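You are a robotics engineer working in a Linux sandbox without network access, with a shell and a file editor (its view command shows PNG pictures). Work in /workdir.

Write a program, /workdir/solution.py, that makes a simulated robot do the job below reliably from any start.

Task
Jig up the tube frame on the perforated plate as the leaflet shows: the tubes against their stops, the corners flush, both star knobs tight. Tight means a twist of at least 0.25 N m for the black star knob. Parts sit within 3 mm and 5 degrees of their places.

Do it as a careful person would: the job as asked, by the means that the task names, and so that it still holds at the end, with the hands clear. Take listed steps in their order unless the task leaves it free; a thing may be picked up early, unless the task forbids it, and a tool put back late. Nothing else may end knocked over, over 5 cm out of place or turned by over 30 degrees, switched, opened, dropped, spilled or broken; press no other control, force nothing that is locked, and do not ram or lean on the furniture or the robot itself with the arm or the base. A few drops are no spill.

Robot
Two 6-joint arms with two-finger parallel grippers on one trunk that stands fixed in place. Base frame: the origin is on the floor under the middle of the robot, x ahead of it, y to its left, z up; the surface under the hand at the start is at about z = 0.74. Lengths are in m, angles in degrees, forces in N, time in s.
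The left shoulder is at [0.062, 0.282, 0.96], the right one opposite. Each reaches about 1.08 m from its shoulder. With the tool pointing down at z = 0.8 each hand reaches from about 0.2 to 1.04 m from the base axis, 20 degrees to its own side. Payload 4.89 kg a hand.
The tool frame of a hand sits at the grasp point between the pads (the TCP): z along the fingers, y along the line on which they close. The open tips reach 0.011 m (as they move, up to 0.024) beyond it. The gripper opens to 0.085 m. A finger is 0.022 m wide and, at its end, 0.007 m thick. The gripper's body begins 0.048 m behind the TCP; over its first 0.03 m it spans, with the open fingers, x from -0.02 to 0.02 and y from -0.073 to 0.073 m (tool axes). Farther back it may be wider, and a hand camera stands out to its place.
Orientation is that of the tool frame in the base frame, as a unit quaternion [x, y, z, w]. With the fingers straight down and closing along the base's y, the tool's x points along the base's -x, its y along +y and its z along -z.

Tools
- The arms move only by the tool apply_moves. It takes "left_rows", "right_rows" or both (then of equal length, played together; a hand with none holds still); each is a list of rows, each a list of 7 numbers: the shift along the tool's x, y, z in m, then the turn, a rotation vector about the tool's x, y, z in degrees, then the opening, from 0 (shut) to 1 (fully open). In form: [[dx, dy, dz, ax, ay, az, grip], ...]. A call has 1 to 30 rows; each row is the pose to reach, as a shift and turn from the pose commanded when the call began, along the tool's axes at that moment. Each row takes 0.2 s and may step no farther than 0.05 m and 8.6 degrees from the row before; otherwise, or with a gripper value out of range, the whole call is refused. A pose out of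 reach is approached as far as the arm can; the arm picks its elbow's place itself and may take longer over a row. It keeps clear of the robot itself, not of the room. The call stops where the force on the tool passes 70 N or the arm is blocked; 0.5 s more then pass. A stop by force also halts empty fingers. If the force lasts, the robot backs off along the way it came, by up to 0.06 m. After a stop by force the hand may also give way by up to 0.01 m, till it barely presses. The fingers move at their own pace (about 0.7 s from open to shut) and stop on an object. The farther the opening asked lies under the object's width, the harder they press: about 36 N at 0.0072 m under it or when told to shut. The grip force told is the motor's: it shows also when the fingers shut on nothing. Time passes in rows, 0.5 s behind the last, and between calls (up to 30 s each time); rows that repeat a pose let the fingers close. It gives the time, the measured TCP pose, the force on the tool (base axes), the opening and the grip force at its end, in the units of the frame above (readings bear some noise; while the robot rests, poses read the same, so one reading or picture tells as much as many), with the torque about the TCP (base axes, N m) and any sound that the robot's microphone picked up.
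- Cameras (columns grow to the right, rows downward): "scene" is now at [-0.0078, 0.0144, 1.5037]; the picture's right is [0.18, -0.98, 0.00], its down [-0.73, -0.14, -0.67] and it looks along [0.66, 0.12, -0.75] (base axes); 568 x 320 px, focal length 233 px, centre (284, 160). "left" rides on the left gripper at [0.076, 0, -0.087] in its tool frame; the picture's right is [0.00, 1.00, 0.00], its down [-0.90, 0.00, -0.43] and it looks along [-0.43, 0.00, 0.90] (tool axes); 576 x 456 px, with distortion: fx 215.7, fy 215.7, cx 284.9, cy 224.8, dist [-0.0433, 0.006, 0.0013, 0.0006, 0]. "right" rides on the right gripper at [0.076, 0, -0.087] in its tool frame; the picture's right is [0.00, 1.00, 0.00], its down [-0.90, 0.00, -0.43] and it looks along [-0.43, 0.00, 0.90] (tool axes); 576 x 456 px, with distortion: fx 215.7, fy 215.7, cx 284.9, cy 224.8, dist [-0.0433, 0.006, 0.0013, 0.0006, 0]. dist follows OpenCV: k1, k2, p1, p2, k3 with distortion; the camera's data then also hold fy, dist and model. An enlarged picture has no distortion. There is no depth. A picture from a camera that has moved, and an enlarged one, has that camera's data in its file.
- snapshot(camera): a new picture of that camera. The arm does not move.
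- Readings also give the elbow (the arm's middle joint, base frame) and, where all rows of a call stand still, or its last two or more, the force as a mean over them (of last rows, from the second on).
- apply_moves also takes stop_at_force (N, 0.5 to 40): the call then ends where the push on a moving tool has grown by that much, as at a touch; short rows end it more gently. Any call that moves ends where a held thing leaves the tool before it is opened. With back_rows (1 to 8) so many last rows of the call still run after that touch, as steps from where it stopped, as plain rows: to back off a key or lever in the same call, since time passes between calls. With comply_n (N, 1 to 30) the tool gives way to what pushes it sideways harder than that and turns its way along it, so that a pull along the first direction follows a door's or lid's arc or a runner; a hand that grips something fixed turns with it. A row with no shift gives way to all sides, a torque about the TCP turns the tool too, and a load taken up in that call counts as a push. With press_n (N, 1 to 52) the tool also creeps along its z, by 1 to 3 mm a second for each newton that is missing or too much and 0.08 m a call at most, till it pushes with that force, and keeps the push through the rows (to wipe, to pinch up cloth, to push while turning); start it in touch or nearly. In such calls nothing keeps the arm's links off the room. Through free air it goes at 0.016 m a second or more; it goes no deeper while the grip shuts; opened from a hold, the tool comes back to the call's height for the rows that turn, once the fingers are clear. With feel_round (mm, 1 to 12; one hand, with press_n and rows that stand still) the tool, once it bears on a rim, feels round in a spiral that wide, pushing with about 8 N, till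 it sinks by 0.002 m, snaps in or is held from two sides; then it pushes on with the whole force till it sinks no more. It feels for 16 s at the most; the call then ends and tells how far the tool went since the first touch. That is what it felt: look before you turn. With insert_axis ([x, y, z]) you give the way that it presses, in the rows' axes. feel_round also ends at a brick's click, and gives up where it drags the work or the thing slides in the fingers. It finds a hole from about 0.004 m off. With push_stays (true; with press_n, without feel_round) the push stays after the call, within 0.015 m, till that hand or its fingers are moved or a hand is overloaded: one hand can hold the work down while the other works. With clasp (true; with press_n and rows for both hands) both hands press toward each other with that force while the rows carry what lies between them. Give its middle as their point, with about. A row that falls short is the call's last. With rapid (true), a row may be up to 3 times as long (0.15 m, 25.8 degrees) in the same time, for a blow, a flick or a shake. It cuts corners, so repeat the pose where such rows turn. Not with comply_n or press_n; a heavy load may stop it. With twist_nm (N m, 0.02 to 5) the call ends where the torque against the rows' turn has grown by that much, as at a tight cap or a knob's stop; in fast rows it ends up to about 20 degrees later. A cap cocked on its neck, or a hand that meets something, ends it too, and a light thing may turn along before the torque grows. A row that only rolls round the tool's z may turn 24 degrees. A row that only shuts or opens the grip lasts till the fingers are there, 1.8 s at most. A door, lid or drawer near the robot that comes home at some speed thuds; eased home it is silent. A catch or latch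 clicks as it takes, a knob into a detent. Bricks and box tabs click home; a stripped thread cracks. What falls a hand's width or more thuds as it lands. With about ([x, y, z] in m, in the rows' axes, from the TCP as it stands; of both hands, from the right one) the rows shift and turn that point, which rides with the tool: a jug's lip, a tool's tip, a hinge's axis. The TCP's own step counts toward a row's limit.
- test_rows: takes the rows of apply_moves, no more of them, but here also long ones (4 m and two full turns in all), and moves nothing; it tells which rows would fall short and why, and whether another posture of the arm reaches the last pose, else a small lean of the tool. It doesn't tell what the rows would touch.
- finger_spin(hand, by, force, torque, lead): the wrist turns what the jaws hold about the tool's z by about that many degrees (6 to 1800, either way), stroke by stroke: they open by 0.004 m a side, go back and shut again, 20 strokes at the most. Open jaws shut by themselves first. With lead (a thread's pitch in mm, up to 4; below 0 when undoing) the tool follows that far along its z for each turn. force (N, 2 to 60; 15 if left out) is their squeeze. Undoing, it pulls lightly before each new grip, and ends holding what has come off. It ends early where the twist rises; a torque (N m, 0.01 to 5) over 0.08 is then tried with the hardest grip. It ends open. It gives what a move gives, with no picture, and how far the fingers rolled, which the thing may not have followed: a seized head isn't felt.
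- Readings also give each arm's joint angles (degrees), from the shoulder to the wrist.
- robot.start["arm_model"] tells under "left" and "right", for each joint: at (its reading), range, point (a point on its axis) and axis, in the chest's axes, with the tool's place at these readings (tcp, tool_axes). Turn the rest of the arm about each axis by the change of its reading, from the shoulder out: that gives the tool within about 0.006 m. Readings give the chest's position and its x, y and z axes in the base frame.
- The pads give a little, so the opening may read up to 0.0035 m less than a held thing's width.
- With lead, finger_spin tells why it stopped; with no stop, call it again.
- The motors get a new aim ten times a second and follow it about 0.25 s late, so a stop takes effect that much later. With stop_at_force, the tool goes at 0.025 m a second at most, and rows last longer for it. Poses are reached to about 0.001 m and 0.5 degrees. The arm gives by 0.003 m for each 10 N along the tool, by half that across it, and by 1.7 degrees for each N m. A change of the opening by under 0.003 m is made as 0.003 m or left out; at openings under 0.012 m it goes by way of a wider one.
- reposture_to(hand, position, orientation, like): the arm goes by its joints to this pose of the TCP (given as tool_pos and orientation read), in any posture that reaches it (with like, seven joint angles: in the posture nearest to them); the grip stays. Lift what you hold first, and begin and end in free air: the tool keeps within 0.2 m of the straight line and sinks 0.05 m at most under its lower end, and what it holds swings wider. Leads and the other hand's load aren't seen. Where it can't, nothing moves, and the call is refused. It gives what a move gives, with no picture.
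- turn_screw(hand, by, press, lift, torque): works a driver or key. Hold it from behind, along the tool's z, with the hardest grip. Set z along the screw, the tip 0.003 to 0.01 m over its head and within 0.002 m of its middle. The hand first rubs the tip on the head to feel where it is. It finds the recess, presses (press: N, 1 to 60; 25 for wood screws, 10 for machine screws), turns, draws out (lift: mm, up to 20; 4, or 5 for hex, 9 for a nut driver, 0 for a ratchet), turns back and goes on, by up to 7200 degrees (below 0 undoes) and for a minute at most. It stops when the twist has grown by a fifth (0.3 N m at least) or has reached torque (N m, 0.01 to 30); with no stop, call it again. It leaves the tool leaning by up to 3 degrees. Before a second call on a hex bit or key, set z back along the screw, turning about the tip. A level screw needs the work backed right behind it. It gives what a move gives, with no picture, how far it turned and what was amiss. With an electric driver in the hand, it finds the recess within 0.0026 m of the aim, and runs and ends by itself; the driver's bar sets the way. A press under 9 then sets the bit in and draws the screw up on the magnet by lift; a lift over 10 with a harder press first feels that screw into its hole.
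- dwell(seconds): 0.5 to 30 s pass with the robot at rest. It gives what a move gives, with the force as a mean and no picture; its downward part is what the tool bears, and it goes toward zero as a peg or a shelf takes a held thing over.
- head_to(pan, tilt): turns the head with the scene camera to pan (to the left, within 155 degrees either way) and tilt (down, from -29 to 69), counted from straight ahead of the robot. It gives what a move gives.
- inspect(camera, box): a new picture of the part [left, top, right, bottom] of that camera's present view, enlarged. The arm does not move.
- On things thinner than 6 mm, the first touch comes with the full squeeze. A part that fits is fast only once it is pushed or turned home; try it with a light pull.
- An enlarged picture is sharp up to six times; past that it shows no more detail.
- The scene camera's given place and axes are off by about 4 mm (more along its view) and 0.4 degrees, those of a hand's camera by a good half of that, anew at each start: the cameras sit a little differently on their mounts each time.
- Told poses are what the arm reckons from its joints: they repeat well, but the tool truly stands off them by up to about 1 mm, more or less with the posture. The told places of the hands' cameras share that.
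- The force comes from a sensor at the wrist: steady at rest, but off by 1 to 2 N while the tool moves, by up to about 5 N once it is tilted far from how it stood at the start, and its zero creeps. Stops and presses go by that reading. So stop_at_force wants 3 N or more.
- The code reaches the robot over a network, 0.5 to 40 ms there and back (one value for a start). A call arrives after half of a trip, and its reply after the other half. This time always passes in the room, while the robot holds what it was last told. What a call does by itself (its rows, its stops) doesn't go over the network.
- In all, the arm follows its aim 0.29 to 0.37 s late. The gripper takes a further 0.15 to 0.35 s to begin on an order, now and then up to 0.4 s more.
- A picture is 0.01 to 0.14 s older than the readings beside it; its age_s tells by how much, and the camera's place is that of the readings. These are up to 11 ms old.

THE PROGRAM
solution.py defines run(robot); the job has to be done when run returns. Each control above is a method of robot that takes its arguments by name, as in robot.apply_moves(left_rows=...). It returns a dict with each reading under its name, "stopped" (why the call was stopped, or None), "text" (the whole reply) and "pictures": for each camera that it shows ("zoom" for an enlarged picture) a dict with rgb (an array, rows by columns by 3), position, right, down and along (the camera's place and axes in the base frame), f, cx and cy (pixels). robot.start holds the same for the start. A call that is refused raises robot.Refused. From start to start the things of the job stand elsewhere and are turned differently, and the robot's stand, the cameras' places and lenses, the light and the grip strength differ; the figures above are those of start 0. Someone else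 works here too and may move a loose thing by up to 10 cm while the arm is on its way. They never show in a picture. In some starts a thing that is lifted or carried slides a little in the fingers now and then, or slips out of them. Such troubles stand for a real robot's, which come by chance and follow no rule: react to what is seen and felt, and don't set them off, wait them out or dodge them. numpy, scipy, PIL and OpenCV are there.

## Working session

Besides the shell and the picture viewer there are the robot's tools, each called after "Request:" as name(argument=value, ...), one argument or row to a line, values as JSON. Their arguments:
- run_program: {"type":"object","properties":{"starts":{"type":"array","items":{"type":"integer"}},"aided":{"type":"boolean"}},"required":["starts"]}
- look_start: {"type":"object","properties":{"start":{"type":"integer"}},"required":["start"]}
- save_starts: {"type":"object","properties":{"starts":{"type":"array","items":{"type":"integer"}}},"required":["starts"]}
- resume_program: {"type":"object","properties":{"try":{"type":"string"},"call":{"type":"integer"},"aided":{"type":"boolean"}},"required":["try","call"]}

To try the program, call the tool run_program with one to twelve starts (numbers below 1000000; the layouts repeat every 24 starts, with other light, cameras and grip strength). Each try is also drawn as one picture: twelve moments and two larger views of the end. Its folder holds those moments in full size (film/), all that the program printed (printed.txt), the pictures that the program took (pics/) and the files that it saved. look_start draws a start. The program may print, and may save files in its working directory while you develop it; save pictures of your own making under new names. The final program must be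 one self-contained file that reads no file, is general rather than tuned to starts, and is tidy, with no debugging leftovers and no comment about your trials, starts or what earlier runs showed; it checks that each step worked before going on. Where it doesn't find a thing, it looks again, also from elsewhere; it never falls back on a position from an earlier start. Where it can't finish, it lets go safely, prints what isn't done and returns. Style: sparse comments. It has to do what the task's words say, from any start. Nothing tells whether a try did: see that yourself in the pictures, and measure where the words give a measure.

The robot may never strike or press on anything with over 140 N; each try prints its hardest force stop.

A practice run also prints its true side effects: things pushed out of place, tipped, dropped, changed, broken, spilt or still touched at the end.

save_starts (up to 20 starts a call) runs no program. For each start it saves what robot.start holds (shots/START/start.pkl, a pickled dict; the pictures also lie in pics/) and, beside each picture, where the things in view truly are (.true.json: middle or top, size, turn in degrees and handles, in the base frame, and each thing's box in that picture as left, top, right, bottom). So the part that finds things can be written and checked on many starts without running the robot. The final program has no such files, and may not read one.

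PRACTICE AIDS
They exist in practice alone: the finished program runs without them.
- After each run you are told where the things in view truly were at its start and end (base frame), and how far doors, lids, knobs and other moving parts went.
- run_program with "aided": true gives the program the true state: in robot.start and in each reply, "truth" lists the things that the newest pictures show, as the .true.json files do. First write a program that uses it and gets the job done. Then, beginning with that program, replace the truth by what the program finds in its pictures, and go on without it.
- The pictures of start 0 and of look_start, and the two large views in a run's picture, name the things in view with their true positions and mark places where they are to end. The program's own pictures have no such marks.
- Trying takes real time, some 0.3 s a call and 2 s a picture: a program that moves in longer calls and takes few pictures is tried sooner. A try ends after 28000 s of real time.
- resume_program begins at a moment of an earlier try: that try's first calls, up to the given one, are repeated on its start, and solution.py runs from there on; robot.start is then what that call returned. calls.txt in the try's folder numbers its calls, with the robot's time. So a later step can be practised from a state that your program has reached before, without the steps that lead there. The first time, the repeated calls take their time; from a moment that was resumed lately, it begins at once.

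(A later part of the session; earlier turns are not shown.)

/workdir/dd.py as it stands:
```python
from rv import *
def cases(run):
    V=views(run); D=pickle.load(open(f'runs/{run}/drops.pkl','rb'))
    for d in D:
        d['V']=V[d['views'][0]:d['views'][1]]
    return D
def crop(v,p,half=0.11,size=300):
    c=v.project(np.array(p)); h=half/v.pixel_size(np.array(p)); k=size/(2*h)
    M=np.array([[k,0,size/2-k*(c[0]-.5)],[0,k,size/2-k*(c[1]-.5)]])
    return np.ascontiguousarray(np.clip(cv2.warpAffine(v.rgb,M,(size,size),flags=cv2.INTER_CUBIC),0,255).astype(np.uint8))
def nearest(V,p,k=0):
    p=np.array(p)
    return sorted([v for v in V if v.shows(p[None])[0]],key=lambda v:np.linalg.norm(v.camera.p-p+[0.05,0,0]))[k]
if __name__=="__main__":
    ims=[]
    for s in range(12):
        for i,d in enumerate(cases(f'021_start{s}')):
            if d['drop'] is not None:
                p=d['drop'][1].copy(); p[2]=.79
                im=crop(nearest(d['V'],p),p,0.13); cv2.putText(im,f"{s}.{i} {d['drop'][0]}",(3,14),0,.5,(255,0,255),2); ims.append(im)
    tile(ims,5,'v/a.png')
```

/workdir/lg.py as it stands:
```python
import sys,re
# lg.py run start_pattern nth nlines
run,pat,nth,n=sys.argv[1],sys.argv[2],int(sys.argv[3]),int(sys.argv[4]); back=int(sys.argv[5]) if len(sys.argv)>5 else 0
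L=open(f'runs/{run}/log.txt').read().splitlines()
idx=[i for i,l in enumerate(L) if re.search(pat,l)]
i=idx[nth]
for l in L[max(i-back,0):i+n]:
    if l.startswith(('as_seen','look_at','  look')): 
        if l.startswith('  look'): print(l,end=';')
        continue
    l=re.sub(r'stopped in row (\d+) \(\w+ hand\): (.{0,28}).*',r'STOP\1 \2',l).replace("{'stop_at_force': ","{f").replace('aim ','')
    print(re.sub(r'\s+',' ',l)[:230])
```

View /workdir/v/a.png

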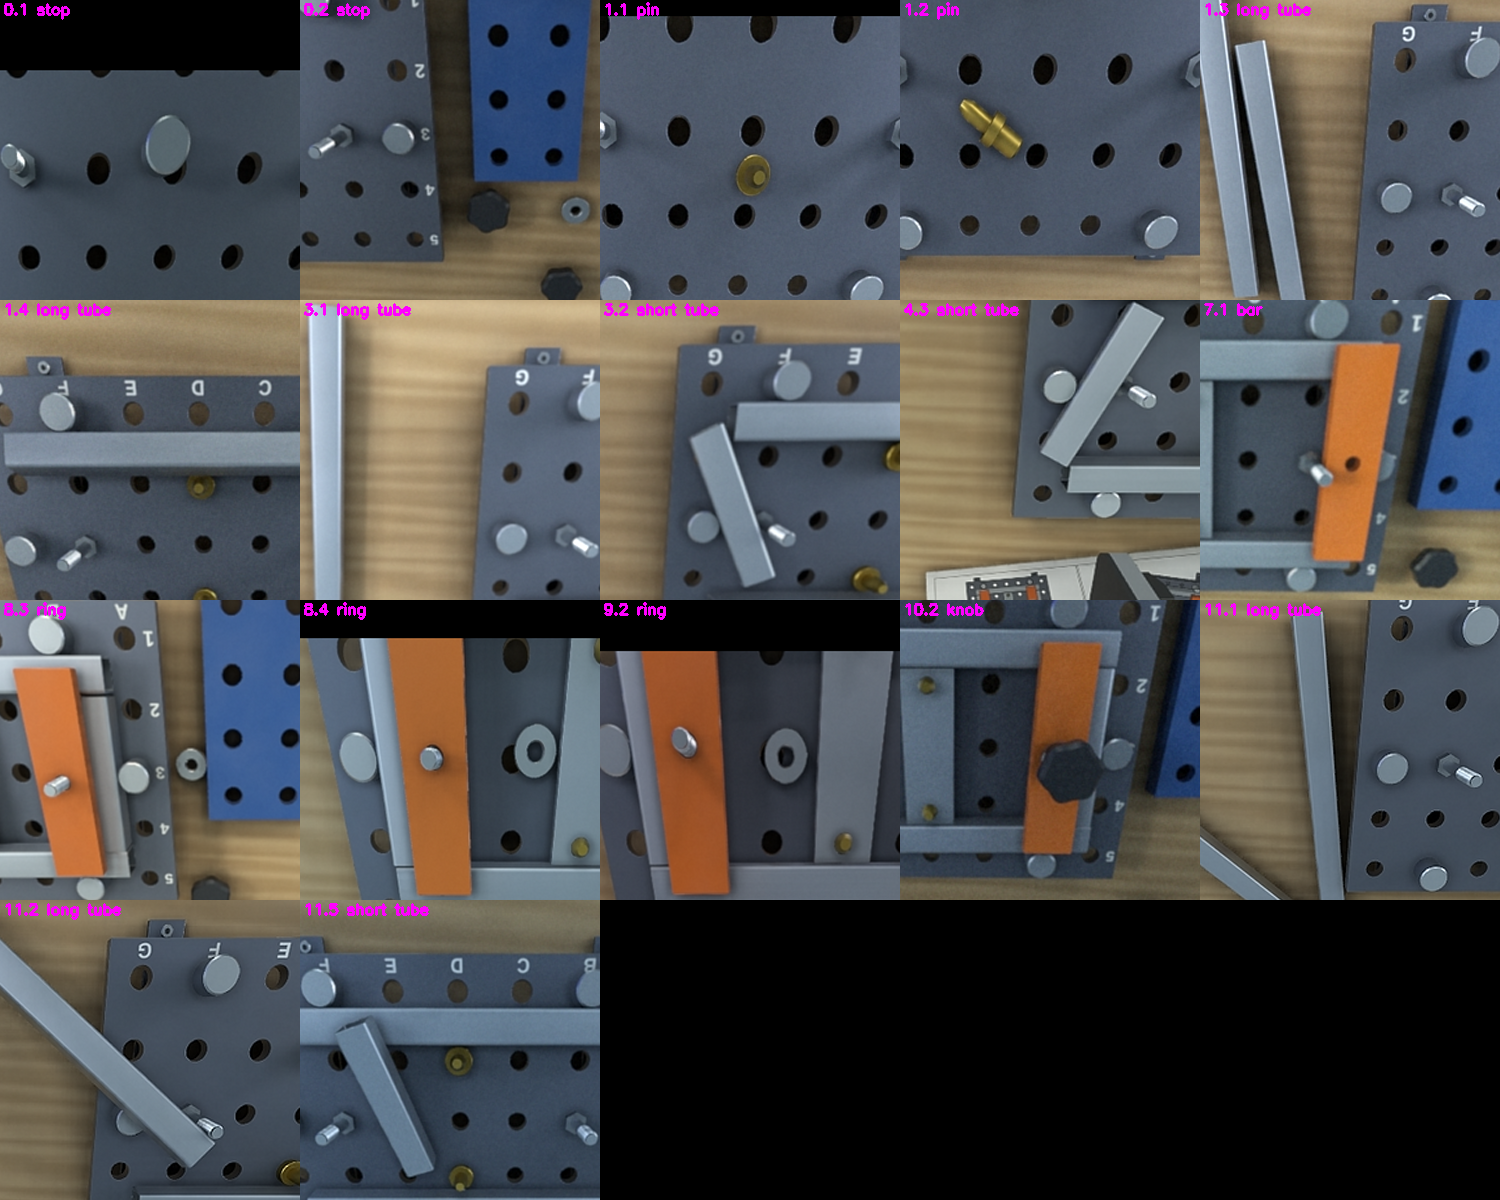

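```bash
cd /workdir
python lg.py 021_start6 "out of reach" 0 8 9 | cut -c1-210; echo; python lg.py 021_start10 "out of reach" 0 6 7| cut -c1-210; echo; python lg.py 021_start9 "in the way" 0 2 8| cut -c1-210; grep "<long tube \[" runs/021_start5/log.txt | tail -1;  grep "<long tube \[" runs/021_start1/log.txt | tail -1; grep "<ring \[" runs/021_start8/log.txt | tail -1; grep "^    <stop \[" runs/021_start2/log.txt | tail -1; grep "^    <stop \[" runs/021_start6/log.txt | tail -3
```

```text
 t380.7 l n5 [0.7543 0.6146 0.788 ] [-90. -49.9] w24.8 F[ 0.9 1. -2.9] T[0.17 0.02 0.05] 
 t381.9 l n3 [0.7546 0.6144 0.7775] [-90.1 -50.4] w24.8 F[ 0.5 0.5 -3.8] T[ 0.31 -0.01 0.02] 
  look #66; held stop d [0.2 0.39 0.24] turn [-0.1 -0. 0.1]
 t383.9 l n8 {f5} [0.7547 0.6143 0.7655] [-90. -49.8] w24.8 F[ 0.2 0.5 -1.3] T[ 0.26 -0.05 -0.01] STOP7 the force on the tool change
 t385.1 l n1 [0.7546 0.6143 0.7655] [-90. -49.8] w34.7 F[ 0.1 0.9 -2.2] T[ 0.23 -0.05 -0.01] 
take [left <stop [0.7548 0.6212 0.7525] yaw90.0 t90 m0.00> pick[ 0.7548 0.6441 0.7665 90. -45. ] place[ 0.7428 0.6341 0.783 30.6297 45. ] open0.035 c0.3]
 t386.5 l n2 [0.755 0.6145 0.8005] [-90.1 -49.9] w34.7 F[ 0.1 1. -3.1] T[ 0.32 -0.05 -0.03] 
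 t389.5 l n21 [0.7533 0.6282 0.8138] [ -3.3 -47.4] w34.7 F[ 0.7 -1. 0.2] T[ 0.15 -0.02 -0.11] 
 ! take Surprise('out of reach')
empty_hand
survey
 t390.7 l n3 [0.7519 0.6277 0.8351] [ -3.5 -47.3] w34.7 F[ 0.6 -0.8 -0.1] T[ 0.11 0. -0.1 ] 
 ! survey Surprise('out of reach')
empty_hand
survey
 t391.6 l n2 [0.7496 0.6278 0.8576] [ -3.6 -46.9] w34.7 F[ 0. -0.7 -0.2] T[ 0.1 -0.06 -0.09] 

 t676.1 l n4 [0.889 0.2272 0.798 ] [-0.3 -0.2] w54.2 F[-0.5 0. 0.5] T[ 0. -0.08 0.02] 
 t678.4 l n8 {f6} [0.8885 0.228 0.7747] [0.1 0.3] w54.2 F[-0.9 -0.3 0.4] T[ 0.07 -0.13 0.01] 
 t680.3 l n1 [0.8885 0.228 0.7748] [0.1 0.3] w44.1 F[-0.7 -0.3 0.4] T[ 0.08 -0.11 0.01] 
 -> take [left <knob [0.889 0.2277 0.753 ] yaw44.6 t0 m0.45> pick[ 0.889 0.2277 0.7751 -0.1103 0. ] place[ 0.695 0.0994 0.8721 -15.1103 0. ] open0.054 c0.2]
fit_in [ 0.695 0.0994 0.8721 -15.1103 0. ] <knob [0.695 0.0994 0.85 ] yaw-0.1 t0 m0.00>
 t682.0 l n5 [0.8895 0.228 0.8932] [0.1 0.2] w44.1 F[-0.7 0.1 -0.8] T[-0.01 -0.09 0. ] 
 t684.3 l n8 [0.6964 0.1009 0.9005] [-15.2 0.7] w44.1 F[ 3.8 2.6 13.1] T[ 0.09 -0.2 -0.01] 
 ! fit_in Surprise('out of reach')
empty_hand
 t685.8 l n4 [0.6961 0.1007 0.9005] [-15.2 0.6] w44.1 F[ 3.6 2.3 13.2] T[ 0.14 -0.12 -0.02] 
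set_down [0.7048 0.3994 0.7751 7.3897 0. ] <knob [0.7048 0.3994 0.753 ] yaw0.0 t0 m0.00>
 t688.5 l n10 [0.7042 0.3989 0.8859] [ 7.1 -0.5] w44.1 F[-0.8 -0.5 -1.1] T[ 0.07 -0.11 -0.01] 
 ! set_down Surprise('out of reach')

take [left <stop [0.5136 0.297 0.76 ] yaw0.0 t0 m0.56> pick[ 0.5136 0.297 0.7866 -7.2236 0. ] place[ 0.6958 -0.0991 0.8106 -44.7236 0. ] open0.035 c0.1]
 t138.2 l n8 [0.5134 0.2968 0.8467] [-7.2 -0.1] w35.2 F[ 0.1 -0.3 0.2] T[0.05 0.01 0. ] 
  look #25; confirmed <stop [0.5135 0.2964 0.76 ] yaw0.0 t0 m0.69> d [-0.16 -0.63 0. ]
 -> look_at [0. 0. 0.]
 t139.7 l n4 [0.5136 0.2967 0.8148] [-7.2 -0.1] w35.2 F[0.1 0.6 0.2] T[-0.09 0. 0.01] 
 t141.5 l n10 {f6} [0.5142 0.2969 0.8035] [-7.2 -0.1] w34.8 F[0. 0.9 1.6] T[-0.06 -0.01 0.01] STOP7 the force on the tool change
 ! take Surprise('something is in the way of the stop')
empty_hand
    <long tube [ 0.753  -0.1019  0.7525] yaw-0.5 t0 m0.64>
    <long tube [ 1.1377 -0.7014  0.7525] yaw-0.1 t0 m0.12>
look_at <ring [ 0.7921 -0.0354  0.7865] yaw0.0 t0 m0.35>
    <stop [0.7093 0.1818 0.76  ] yaw180.0 t180 m0.26>
    <stop [0.6995 0.2918 0.7525] yaw5.1 t90 m0.18>
    <stop [0.6994 0.2922 0.7525] yaw4.7 t90 m0.18>
    <stop [0.7075 0.2951 0.76  ] yaw180.0 t180 m0.11>
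```

```bash
cd /workdir && ls && cat build.sh && wc -l src/*.py
```

```text
build.sh
dd.py
dev.py
ds.py
ed.py
kn.py
lg.py
lib.py
lib0.py
mont.py
pics
runs
rv.py
shots
slips.py
solution.py
src
start0
t1.py
t2.py
t3.py
t4.py
t5.py
t6.py
t7.py
t8.py
t_find.py
t_plan.py
v
x_debug.py
x_drop.py
x_probe.py
x_survey.py
#!/bin/sh
cd /workdir; cat src/p[0-9]_*.py > lib.py; cat lib.py $1 > solution.py
  323 src/p1_geometry.py
  244 src/p2_camera.py
  184 src/p3_finding.py
  143 src/p4_arm.py
  202 src/p5_planner.py
  416 src/p6_job.py
 1512 total
```

```bash
cd /workdir && cat src/p1_geometry.py src/p2_camera.py
```

```text
"""Jig up the tube frame on the perforated plate, in the leaflet's order.

Stops go in B1 F1 A3 G3 B5 F5 and pins in D2 D4; then come the long tubes, short tubes,
cross plate, clamp bars, thrust rings and star knobs. Lengths are in m, angles in degrees.
"""
import copy
from dataclasses import dataclass, replace
from functools import cache
from itertools import product

import cv2
import numpy as np
from scipy.optimize import least_squares
from scipy.spatial.transform import Rotation

MM = 0.001
TABLE = 0.740
PLATE_TOP = TABLE + 42 * MM
RACK_TOP = TABLE + 24 * MM
STUD_TOP = PLATE_TOP + 62 * MM
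HOLE_PITCH = 50 * MM
THREAD_PITCH = 1.5 * MM
STUDS = ("B3", "F3")
HOLES = [c + r for c in "ABCDEFG" for r in "12345" if c + r not in STUDS]
UP = np.array([0.0, 0.0, 1.0])
DOWN = np.diag([-1.0, 1.0, -1.0])


# ---------------------------------------------------------------- geometry

def turn(vector):
    return Rotation.from_rotvec(np.asarray(vector, float), degrees=True).as_matrix()


def turn_of(matrix):
    return Rotation.from_matrix(matrix).as_rotvec(degrees=True)


def rot_y(angle):
    c, s = np.cos(np.radians(angle)), np.sin(np.radians(angle))
    return np.array([[c, 0, s], [0, 1, 0], [-s, 0, c]])


def rot_z(angle):
    c, s = np.cos(np.radians(angle)), np.sin(np.radians(angle))
    return np.array([[c, -s, 0], [s, c, 0], [0, 0, 1]])


def unit(v):
    return v / (np.linalg.norm(v, axis=-1, keepdims=True) + 1e-12)


def wrap(angle, period=360):
    return (angle + period / 2) % period - period / 2


def heading(v):
    return float(np.degrees(np.arctan2(v[1], v[0])))


def apart(a, b):
    return float(np.hypot(a[0] - b[0], a[1] - b[1]))


class Pose:
    def __init__(self, p, R=None):
        self.p = np.array(p, float)
        self.R = np.eye(3) if R is None else R

    def __matmul__(self, other):
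        return Pose(self.p + self.R @ other.p, self.R @ other.R)

    def inverse(self):
        return Pose(-self.R.T @ self.p, self.R.T)

    def to_world(self, points):
        return np.asarray(points) @ self.R.T + self.p

    def to_local(self, points):
        return (np.asarray(points) - self.p) @ self.R

    def shifted(self, shift):
        return Pose(self.p + shift, self.R)

    def at_height(self, z):
        return Pose([self.p[0], self.p[1], z], self.R)

    def toward(self, other, share):
        return Pose(self.p + share * (other.p - self.p), self.R @ turn(share * turn_of(self.R.T @ other.R)))

    @property
    def yaw(self):
        return heading(self.R[:, 0])


def hole(name):
    """A hole's place in the plate's frame, whose origin is the middle of its top."""
    return np.array([int(name[1]) - 3, 3 - "ABCDEFG".index(name[0]), 0]) * HOLE_PITCH


# ---------------------------------------------------------------- shapes

def circle(radius, z, centre=(0, 0), lobes=0.0, count=None):
    """Points of a level circle (or six-lobed star) and their tangents."""
    count = count or int(np.clip(radius * 4000, 16, 72))
    a = np.linspace(0, 2 * np.pi, count, endpoint=False)[:, None] + [0, 1e-3]
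    r = radius * (1 + lobes * np.cos(6 * a))
    points = np.stack([centre[0] + r * np.cos(a), centre[1] + r * np.sin(a), z + 0 * a], -1)
    return points[:, 0], unit(points[:, 1] - points[:, 0])


def segment(a, b, count):
    a, b = np.array(a, float), np.array(b, float)
    share = (np.arange(count)[:, None] + 0.5) / count
    return a + share * (b - a), np.tile(unit(b - a), (count, 1))


def joined(curves):
    return tuple(np.concatenate(c) for c in zip(*curves))


class Turned:
    """A part turned about its z axis; the profile holds (radius, z, lobes) in mm, from the foot up."""

    def __init__(self, profile, solids, bore=()):
        self.profile = np.array([(r * MM, z * MM, lobes) for r, z, lobes in profile])
        self.bore = [(r * MM, z * MM) for r, z in bore]
        self.solids = [(r * MM, None, z0 * MM, z1 * MM) for r, z0, z1 in solids]
        self.height = self.profile[-1, 1]
        self.radius = max(s[0] for s in self.solids)

    def contains(self, points):
        r, z, lobes = self.profile.T
        z = z + np.arange(len(z)) * 1e-9
        outer = np.interp(points[..., 2], z, r, left=0, right=0)
        angle = np.arctan2(points[..., 1], points[..., 0])
        outer = outer * (1 + np.interp(points[..., 2], z, lobes) * np.cos(6 * angle))
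        radial = np.hypot(points[..., 0], points[..., 1])
        inner = np.interp(points[..., 2], *np.array(self.bore).T[::-1]) + 0.05 * MM if self.bore else -1
        return (radial < outer - 0.05 * MM) & (radial > inner)

    def edges(self, eye):
        """The rims and outline that can be seen from the eye."""
        curves = [circle(r, z, lobes=lobes) for r, z, lobes in self.profile]
        curves += [circle(r, z) for r, z in self.bore]
        toward, distance = np.arctan2(eye[1], eye[0]), np.hypot(eye[0], eye[1])
        for (r0, z0, lobes), (r1, z1, _) in zip(self.profile, self.profile[1:]):
            if r0 == r1 and not lobes and distance > 2 * r0:
                for a in toward + np.arccos(r0 / distance) * np.array([-1, 1]):
                    x, y = r0 * np.cos(a), r0 * np.sin(a)
                    curves.append(segment((x, y, z0), (x, y, z1), int((z1 - z0) / (1.5 * MM))))
        points, tangents = joined(curves)
        steps = np.geomspace(0.3 * MM, 60 * MM, 40)[:, None]
        seen = ~self.contains(points[:, None] + unit(eye - points)[:, None] * steps).any(1)
        return points[seen], tangents[seen]


class Block:
    """A bar or tube along its x axis, with holes through its top; sizes in mm."""

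    def __init__(self, length, width, height, holes=(), rounding=0.0):
        self.length, self.width, self.height = length * MM, width * MM, height * MM
        self.holes = [(x * MM, r * MM) for x, r in holes]
        self.rounding = rounding * MM
        self.solids = [(self.length / 2, self.width / 2, 0, self.height)]
        self.radius = np.hypot(self.length, self.width) / 2

    def contains(self, points):
        x, y, z = np.moveaxis(points, -1, 0)
        inside = (abs(x) < self.length / 2) & (abs(y) < self.width / 2) & (z >= 0) & (z <= self.height)
        for at, radius in self.holes:
            inside &= np.hypot(x - at, y) > radius
        return inside

    def edges(self, eye):
        a, b, h, r = self.length / 2, self.width / 2 - self.rounding, self.height, self.rounding
        curves = [segment((s * a, -b, h), (s * a, b, h), 20) for s in (-1, 1)]
        for s in (-1, 1):
            ray = unit(np.array([b - s * eye[1], eye[2] - h + r]))
            y, z = r * (ray[::-1] if ray[0] > -0.1 else np.full(2, 0.7))
            curves.append(segment((-a, s * (b + y), h - r + z), (a, s * (b + y), h - r + z), 40))
        return joined(curves + [circle(radius, h, (x, 0), count=32) for x, radius in self.holes])


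class Plate:
    rims = joined([circle(8 * MM, 0, hole(name), count=20) for name in HOLES])

    def edges(self, eye):
        return self.rims


SHAPES = {
    "stop": Turned([(6.9, 0, 0), (7.7, 0.8, 0), (7.7, 18, 0), (12.5, 18, 0), (12.5, 39, 0), (11.5, 40, 0)],
                   [(7.7, 0, 18), (12.5, 18, 40)]),
    "pin": Turned([(6.9, 0, 0), (7.7, 0.8, 0), (7.7, 18, 0), (11, 18, 0), (11, 25.3, 0), (10.3, 26, 0),
                   (6, 26, 0), (6, 41, 0), (3.5, 48, 0)], [(7.7, 0, 18), (11, 18, 26), (6, 26, 48)]),
    "ring": Turned([(13, 0, 0), (13.8, 0.8, 0), (13.8, 8.2, 0), (13, 9, 0)], [(13.8, 0, 9)],
                   bore=[(6.3, 0), (5.3, 1), (5.3, 8), (6.3, 9)]),
    "knob": Turned([(10, 0, 0), (10, 12, 0), (20.7, 12, 0.06), (20.7, 23, 0.06), (18.3, 26, 0.06)],
                   [(10, 0, 12), (22, 12, 26)]),
    "long tube": Block(274, 25, 25, rounding=2),
    "short tube": Block(123, 25, 25, rounding=2),
    "cross plate": Block(123, 40, 10, holes=[(-50, 6.4), (50, 6.4)]),
    "bar": Block(160, 40, 12, holes=[(0, 5.5)]),
    "plate": Plate(),
    "rack": Block(195, 95, 24),
    "leaflet": Block(24, 420, 1),
}
COUNTS = {"stop": 6, "pin": 2, "long tube": 2, "short tube": 2, "cross plate": 1, "bar": 2, "ring": 2, "knob": 2}
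COLOURS = {"pin": "brass", "knob": "black", "bar": "orange", "rack": "blue"}
TILTS = {"stop": (0, 90, 180), "pin": (0, 90), "knob": (0, 90, 180)}


@dataclass(eq=False)
class Part:
    kind: str
    pose: Pose
    merit: float = 0.0

    @classmethod
    def resting(cls, kind, place, floor, yaw=0.0, tilt=0):
        shape, R = SHAPES[kind], rot_z(yaw) @ rot_y(tilt)
        middle = np.array([place[0], place[1], floor + (shape.radius if tilt == 90 else shape.height / 2)])
        return cls(kind, Pose(middle - R[:, 2] * shape.height / 2, R))

    @property
    def shape(self):
        return SHAPES[self.kind]

    @property
    def middle(self):
        return self.pose.to_world(UP * self.shape.height / 2)

    @property
    def tilt(self):
        return 90 * round(np.degrees(np.arccos(np.clip(self.pose.R[2, 2], -1, 1))) / 90)

    def skin(self, spacing=4 * MM):
        """Points on the part's surface."""
        points = []
        for a, b, z0, z1 in self.shape.solids:
            if b is None:
                points += [circle(a, z, count=24)[0] for z in np.linspace(z0, z1, 4)]
            else:
                points.append(box_grid(np.array([-a, -b, z0]), np.array([a, b, z1]), spacing))
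        return self.pose.to_world(np.concatenate(points))

    def solids(self):
        """Upright cylinders (radius, None) and boxes (half sizes) that hold the part: (place, a, b, top)."""
        solids = []
        for a, b, z0, z1 in self.shape.solids:
            low, high = self.pose.to_world(np.outer([z0, z1], UP))
            if self.tilt == 90:
                solids.append((Pose((low + high) / 2, rot_z(heading(high - low))), (z1 - z0) / 2, a, low[2] + a))
            else:
                solids.append((Pose(low, rot_z(self.pose.yaw)), a, b, max(low[2], high[2])))
        return solids


def outside(solid, points):
    """Level distance of the points from a solid's footprint, negative within it."""
    place, a, b, _ = solid
    x, y, _ = np.moveaxis(place.to_local(points), -1, 0)
    if b is None:
        return np.hypot(x, y) - a
    x, y = abs(x) - a, abs(y) - b
    return np.hypot(np.maximum(x, 0), np.maximum(y, 0)) + np.minimum(np.maximum(x, y), 0)


def clearance(points, solids):
    """The least gap between the points and the solids; a gap above a solid counts fourfold."""
    least = 0.05
    low, high = points.min(0), points.max(0)
    for solid in solids:
        place, a, b, top = solid
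        reach = a + (b or 0) + max(least, 0)
        if (place.p[:2] > low[:2] - reach).all() and (place.p[:2] < high[:2] + reach).all():
            near = points[points[:, 2] < top + max(least, 0) / 4]
            if len(near):
                least = min(least, float(np.maximum(outside(solid, near), 4 * (near[:, 2] - top)).min()))
    return least


# ---------------------------------------------------------------- the hand's outline

FULL_OPENING = 0.085


def tip_reach(opening):
    """How far the finger tips stand beyond the TCP."""
    link = 57.5 * MM
    return 24 * MM - link + np.sqrt(link ** 2 - (opening / 2 - 5.7 * MM) ** 2)


def hand_boxes(opening):
    """Fingers, links and palm as (low corner, high corner) in the tool frame."""
    tip, pad = tip_reach(opening), opening / 2
    boxes = []
    for half_x, inner, outer, start, end in ((11, 0, 7.5, 0, 38), (8, 7, 14, 6, 40), (14, 0, 22, 39, 48),
                                             (19, 0, 32, 45, 60), (20, -4, 42, 60, 80)):
        low = np.array([-half_x * MM, pad + inner * MM, tip - end * MM])
        high = np.array([half_x * MM, min(pad + outer * MM, 0.076), tip - start * MM])
        boxes += [(low, high), (low * [1, -1, 1], high * [1, -1, 1])]
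    boxes.append((np.array([-0.021, -0.074, -0.085]), np.array([0.021, 0.074, -0.047])))
    return boxes


def box_grid(low, high, spacing):
    """Points on the surface of a box."""
    counts = [int(np.ceil(abs(b - a) / spacing)) + 1 for a, b in zip(low, high)]
    index = np.indices(counts).reshape(3, -1).T
    last = np.maximum(np.array(counts) - 1, 1)
    return low + (high - low) * (index / last)[((index == 0) | (index == last)).any(1)]


@cache
def hand_points(opening):
    """Points on the hand, its camera and the wrist, in the tool frame."""
    boxes = hand_boxes(opening)
    points = [box_grid(*box, (3.8 if k < 4 else 7) * MM) for k, box in enumerate(boxes)]
    points.append(box_grid(np.array([0.02, -0.024, -0.125]), np.array([0.108, 0.024, -0.076]), 9 * MM))
    points += [circle(0.04 if z > -0.17 else 0.065, z, count=24)[0] for z in np.arange(-0.085, -0.3, -0.02)]
    return np.concatenate(points)


# ---------------------------------------------------------------- pictures

def sample(image, uv):
    flat = (uv.reshape(-1, 2) - 0.5).astype(np.float32)
    count = len(flat)
    flat = np.pad(flat, ((0, -count % 512), (0, 0))).reshape(-1, 512, 2)
    values = cv2.remap(image, flat, None, cv2.INTER_LINEAR)
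    return values.reshape(-1, *image.shape[2:])[:count].reshape(*uv.shape[:-1], *image.shape[2:])


def ramp(x, start, end):
    return np.clip((x - start) / (end - start), 0, 1)


class View:
    """A picture and its camera; the mount corrects the camera's told place."""

    def __init__(self, picture, mount=None, tool=None, opening=None):
        self.rgb = np.asarray(picture["rgb"], np.float32)
        u, _, v = np.linalg.svd(np.array([picture[k] for k in ("right", "down", "along")], float).T)
        self.told = Pose(picture["position"], u @ v)
        self.camera = self.told @ mount if mount else self.told
        self.f, self.centre = picture["f"], np.array([picture["cx"], picture["cy"]])
        self.distortion = picture.get("dist")
        self.tool, self.opening = tool, opening
        self.tensors, self.colours = {}, {}
        self.free = np.zeros(self.rgb.shape[:2], np.float32)
        self.free[2:-2, 2:-2] = 1
        self.frame = self.free.copy()
        if tool:
            self.free = self.without([tool.to_world(box_grid(*box, 0.02)) for box in hand_boxes(opening)]).free

    def without(self, bodies):
        """The same view with the outlines of these convex bodies (sets of points) left out."""
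        view = copy.copy(self)
        view.free = self.free.copy()
        for points in bodies:
            points = points[self.camera.to_local(points)[:, 2] > 0.01]
            if len(points):
                pixels = np.clip(self.project(points), -2e4, 2e4).astype(np.int32)
                cv2.fillConvexPoly(view.free, cv2.convexHull(pixels), 0)
        return view

    def colour(self, name):
        """How well each pixel fits a material, judged against the table's wood."""
        if not self.colours:
            red, green, blue = np.moveaxis(np.log(cv2.GaussianBlur(self.rgb, (0, 0), 1) + 6), -1, 0)
            tones = np.dstack([blue - green, green - red, (red + green + blue) / 3])
            wooden = (abs(tones[..., 0] + 0.28) < 0.17) & (abs(tones[..., 1] + 0.11) < 0.13)
            wood = np.median(tones[wooden], 0) if wooden.mean() > 0.04 else np.float32([-0.25, -0.11, 4.9])
            a, b, light = np.moveaxis(tones - wood, -1, 0)
            cool = 2 * a + 1.4 * b
            grey = ramp(cool, 0.2, 0.55) * ramp(cool, 1.9, 1.5) * ramp(b - 0.73 * a, 0.14, 0.08)
            self.colours |= {
                "metal": grey * ramp(light, -1, 0.1),
                "black": ramp(light, -0.4, -0.7) * ramp(cool, 0.1, 0.4) * ramp(cool, 1.7, 1.3),
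                "orange": ramp(b, -0.22, -0.35),
                "brass": ramp(a, -0.15, -0.4) * ramp(b, -0.35, -0.22),
                "blue": ramp(cool, 1.4, 1.8),
                "wood": ramp(abs(cool), 0.45, 0.3),
            }
        return self.colours[name]

    def project(self, points, camera=None):
        q = (camera or self.camera).to_local(points)
        xy = q[..., :2] / np.maximum(q[..., 2:], 1e-3)
        if self.distortion is not None:
            k1, k2, p1, p2 = self.distortion[:4]
            x, y = xy[..., 0], xy[..., 1]
            r = np.minimum(x * x + y * y, 4)
            gain = 1 + k1 * r + k2 * r * r
            xy = np.stack([x * gain + 2 * p1 * x * y + p2 * (r + 2 * x * x),
                           y * gain + 2 * p2 * x * y + p1 * (r + 2 * y * y)], -1)
        return xy * self.f + self.centre

    def pixel_size(self, point):
        return float(np.linalg.norm(point - self.camera.p)) / self.f

    def shows(self, points):
        return sample(self.free, self.project(points)) > 0.99

    def gradients(self, blur):
        """Colour structure tensor, in units of the picture's noise."""
        if blur not in self.tensors:
            rgb = cv2.GaussianBlur(self.rgb, (0, 0), blur)
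            hues = np.diff(np.log(rgb + 25), axis=2)
            image = np.dstack([np.sqrt(rgb.mean(2) + 6), 3 * hues])
            gx, gy = cv2.Sobel(image, -1, 1, 0) * blur / 8, cv2.Sobel(image, -1, 0, 1) * blur / 8
            tensor = np.dstack([(gx * gx).sum(2), (gx * gy).sum(2), (gy * gy).sum(2)])
            noise = np.percentile((tensor[..., 0] + tensor[..., 2])[::3, ::3], 35)
            self.tensors[blur] = tensor / np.float32(6 * noise + 0.002)
        return self.tensors[blur]

    def edge_strength(self, uv, normals, blur):
        """Squared colour gradient across a curve, less what runs along it."""
        xx, xy, yy = np.moveaxis(sample(self.gradients(blur), uv), -1, 0)
        nx, ny = normals[..., 0], normals[..., 1]
        across = xx * nx * nx + 2 * xy * nx * ny + yy * ny * ny
        return np.maximum(across - 4 * (xx + yy - across), 0)

    def outline(self, shape, pose, held=False):
        """The shape's edge points in view (in its own frame), their pixels, normals and tangents."""
        points, tangents = shape.edges(pose.to_local(self.camera.p))
        world = pose.to_world(points)
        uv = self.project(world)
        along = unit(self.project(pose.to_world(points + tangents * 1e-4)) - uv)
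        seen = sample(self.free, uv) > 0.99
        if held:
            between = abs(self.tool.to_local(world)[:, 1]) < self.opening / 2 + 1.5 * MM
            seen |= between & (sample(self.frame, uv) > 0.99) & (self.tool.to_local(world)[:, 0] > -0.1)
        return points[seen], uv[seen], (along[:, ::-1] * [1, -1])[seen], tangents[seen]

    def edge_offsets(self, uv, normals, reach, blur):
        """The offset in pixels from each point to the edge near it, and whether there is one."""
        steps = np.arange(-reach - 1, reach + 1.01, 0.5)
        g = np.sqrt(self.edge_strength(uv[:, None] + normals[:, None] * steps[:, None], normals[:, None], blur))
        peaks = (g[:, 1:-1] >= g[:, :-2]) & (g[:, 1:-1] > g[:, 2:])
        merit = peaks * np.sqrt(g[:, 1:-1]) * np.exp(-0.7 * (steps[1:-1] / reach) ** 2)
        k = merit.argmax(1) + 1
        a, b, c = (g[np.arange(len(g)), np.clip(k + j, 0, len(steps) - 1)] for j in (-2, 0, 2))
        offset = steps[k] + np.clip(0.5 * (a - c) / np.minimum(a - 2 * b + c, -1e-6), -0.5, 0.5)
        return offset, (merit.max(1) > 0) & (b > 1)


def moved(pose, motions, amounts, pivot):
    """The pose after a sum of motions, each a shift and a turn about the pivot."""
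    motion = np.asarray(amounts) @ motions
    R = turn(motion[3:])
    return Pose(pivot + R @ (pose.p - pivot) + motion[:3], R @ pose.R)


def shift_along(axis):
    return np.r_[np.asarray(axis) * MM, 0, 0, 0]


def turn_about(axis):
    return np.r_[0, 0, 0, axis]


SLIDE = np.array([shift_along([1, 0, 0]), shift_along([0, 1, 0])])
SLIDE_AND_TURN = np.vstack([SLIDE, turn_about(UP)])


def search(view, shape, poses, axes, spans, held=False):
    """The best match of the shape's edges among the poses, each shifted over a grid along the axes."""
    best = (-1.0, poses[0])
    size = view.pixel_size(poses[0].p)
    blur = min((1, 2, 3, 5), key=lambda b: abs(b - max(spans) / size / 16))
    grids = [np.linspace(-s, s, 2 * int(np.ceil(s / size / blur)) + 1) for s in spans]
    shifts = np.stack(np.meshgrid(*grids), -1).reshape(-1, len(spans))
    for pose in poses:
        points, uv, normals, _ = view.outline(shape, pose, held)
        if len(points) < 20:
            continue
        thin = slice(None, None, len(points) // 120 + 1)
        world, uv, normals = pose.to_world(points[thin]), uv[thin], normals[thin]
        rates = np.array([(view.project(world + axis * MM) - uv) / MM for axis in axes])
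        g = np.sqrt(view.edge_strength(uv + np.tensordot(shifts, rates, 1), normals, blur))
        scores = (g / (g + 2)).mean(1)
        if scores.max() > best[0]:
            best = (float(scores.max()), pose.shifted(shifts[scores.argmax()] @ np.array(axes)))
    return best


def refine(view, shape, pose, motions, doubt=None, pivot=None, held=False, reaches=(4, 2.5, 1.5)):
    """Fit the shape's edges to the picture. Gives the pose and the share of edge points that agree."""
    pivot = pose.p if pivot is None else pivot
    weights = 1 / np.array(doubt if doubt is not None else [5.0] * len(motions))
    x, agree = np.zeros(len(motions)), 0.0
    tolerance = np.clip(0.6 * MM / view.pixel_size(pose.p), 1.2, 2)
    for reach in reaches:
        points, uv, normals, tangents = view.outline(shape, moved(pose, motions, x, pivot), held)
        if len(points) < 20:
            return pose, 0.0
        offset, found = view.edge_offsets(uv, normals, reach, 1)
        if found.sum() < 12:
            return pose, 0.0
        rates = np.array([((view.project(moved(pose, motions, x + 0.1 * e, pivot).to_world(points)) - uv)
                           * normals).sum(1) / 0.1 for e in np.eye(len(x))]).T
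        step = np.zeros(len(x))
        for _ in range(6):
            w = found / (1 + ((offset - rates @ step) / (0.2 + 0.25 * reach)) ** 2) ** 2
            step = np.linalg.solve((rates.T * w) @ rates + np.diag(weights ** 2),
                                   (rates.T * w) @ offset - weights ** 2 * x)
        x += step
        good, lengthwise = found & (abs(offset - rates @ step) < tolerance), abs(tangents[:, 0]) > 0.7
        agree = min(float(good[side].mean()) for side in (lengthwise, ~lengthwise) if side.sum() >= 10)
    return moved(pose, motions, x, pivot), agree


def level_grid(low, high, z, size):
    """Points of a level plane; rows run along x and columns along y."""
    x, y = np.meshgrid(np.arange(low[0], high[0], size), np.arange(low[1], high[1], size), indexing="ij")
    return np.dstack([x, y, np.full_like(x, z)])


def find_plate(views):
    """Rough pose of the plate, from its grid of dark holes."""
    size, spots = 2.5 * MM, 0
    grid = level_grid((0.2, -0.7), (1.3, 0.7), PLATE_TOP, size)
    for view in views:
        blue, seen = sample(np.log(view.rgb[..., 2] + 10), view.project(grid)), view.shows(grid)
        closed = cv2.morphologyEx(blue, cv2.MORPH_CLOSE, np.ones((11, 11)))
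        dark = np.minimum(closed - blue, 0.5) * seen
        spots = spots + cv2.GaussianBlur(dark, (0, 0), 1.5) - cv2.GaussianBlur(dark, (0, 0), 5)
    best = (0.0, None)
    for yaw in np.arange(-40, 40.1, 1.0):
        kernel = np.zeros((161, 161), np.float32)
        for name in HOLES:
            kernel[tuple(np.round(80 + (rot_z(yaw) @ hole(name))[:2] / size).astype(int))] = 1 / len(HOLES)
        score = cv2.filter2D(spots, -1, kernel, borderType=cv2.BORDER_CONSTANT)
        if score.max() > best[0]:
            best = (float(score.max()), Pose(grid.reshape(-1, 3)[score.argmax()], rot_z(yaw)))
    return best[1] if best[0] > 0.06 else None


def calibrate(views, plate):
    """The camera's mount error and the plate's pose, from views of the plate with the wrist turned."""
    free = np.array([f(axis) for f in (shift_along, turn_about) for axis in np.eye(3)])
    shape = SHAPES["plate"]
    found = []
    for view in views:
        _, pose = search(view, shape, [plate @ Pose([0, 0, 0], rot_z(a)) for a in (-1, 0, 1)],
                         np.eye(3)[:2], (12 * MM, 12 * MM))
        pose, agree = refine(view, shape, pose, free, reaches=(5, 4, 2.5, 1.5))
        points, uv, normals, _ = view.outline(shape, pose)
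        offset, good = view.edge_offsets(uv, normals, 1.5, 1)
        if agree > 0.4:
            found.append((view, points[good], (uv + normals * offset[:, None])[good], normals[good]))
    if len(found) < 3:
        return None

    def unpack(x):
        return Pose(x[3:6] * MM, turn(x[6:])), moved(plate, SLIDE_AND_TURN, x[:3], plate.p)

    def misfit(x):
        mount, pose = unpack(x)
        parts = [((v.project(pose.to_world(p), v.told @ mount) - uv) * n).sum(1) for v, p, uv, n in found]
        return np.concatenate(parts + [x[3:6] / 3, x[6:] / 0.4])

    fit = least_squares(misfit, np.zeros(9), loss="soft_l1", f_scale=0.5)
    return unpack(fit.x) if np.median(abs(fit.fun)) < 0.8 else None
```

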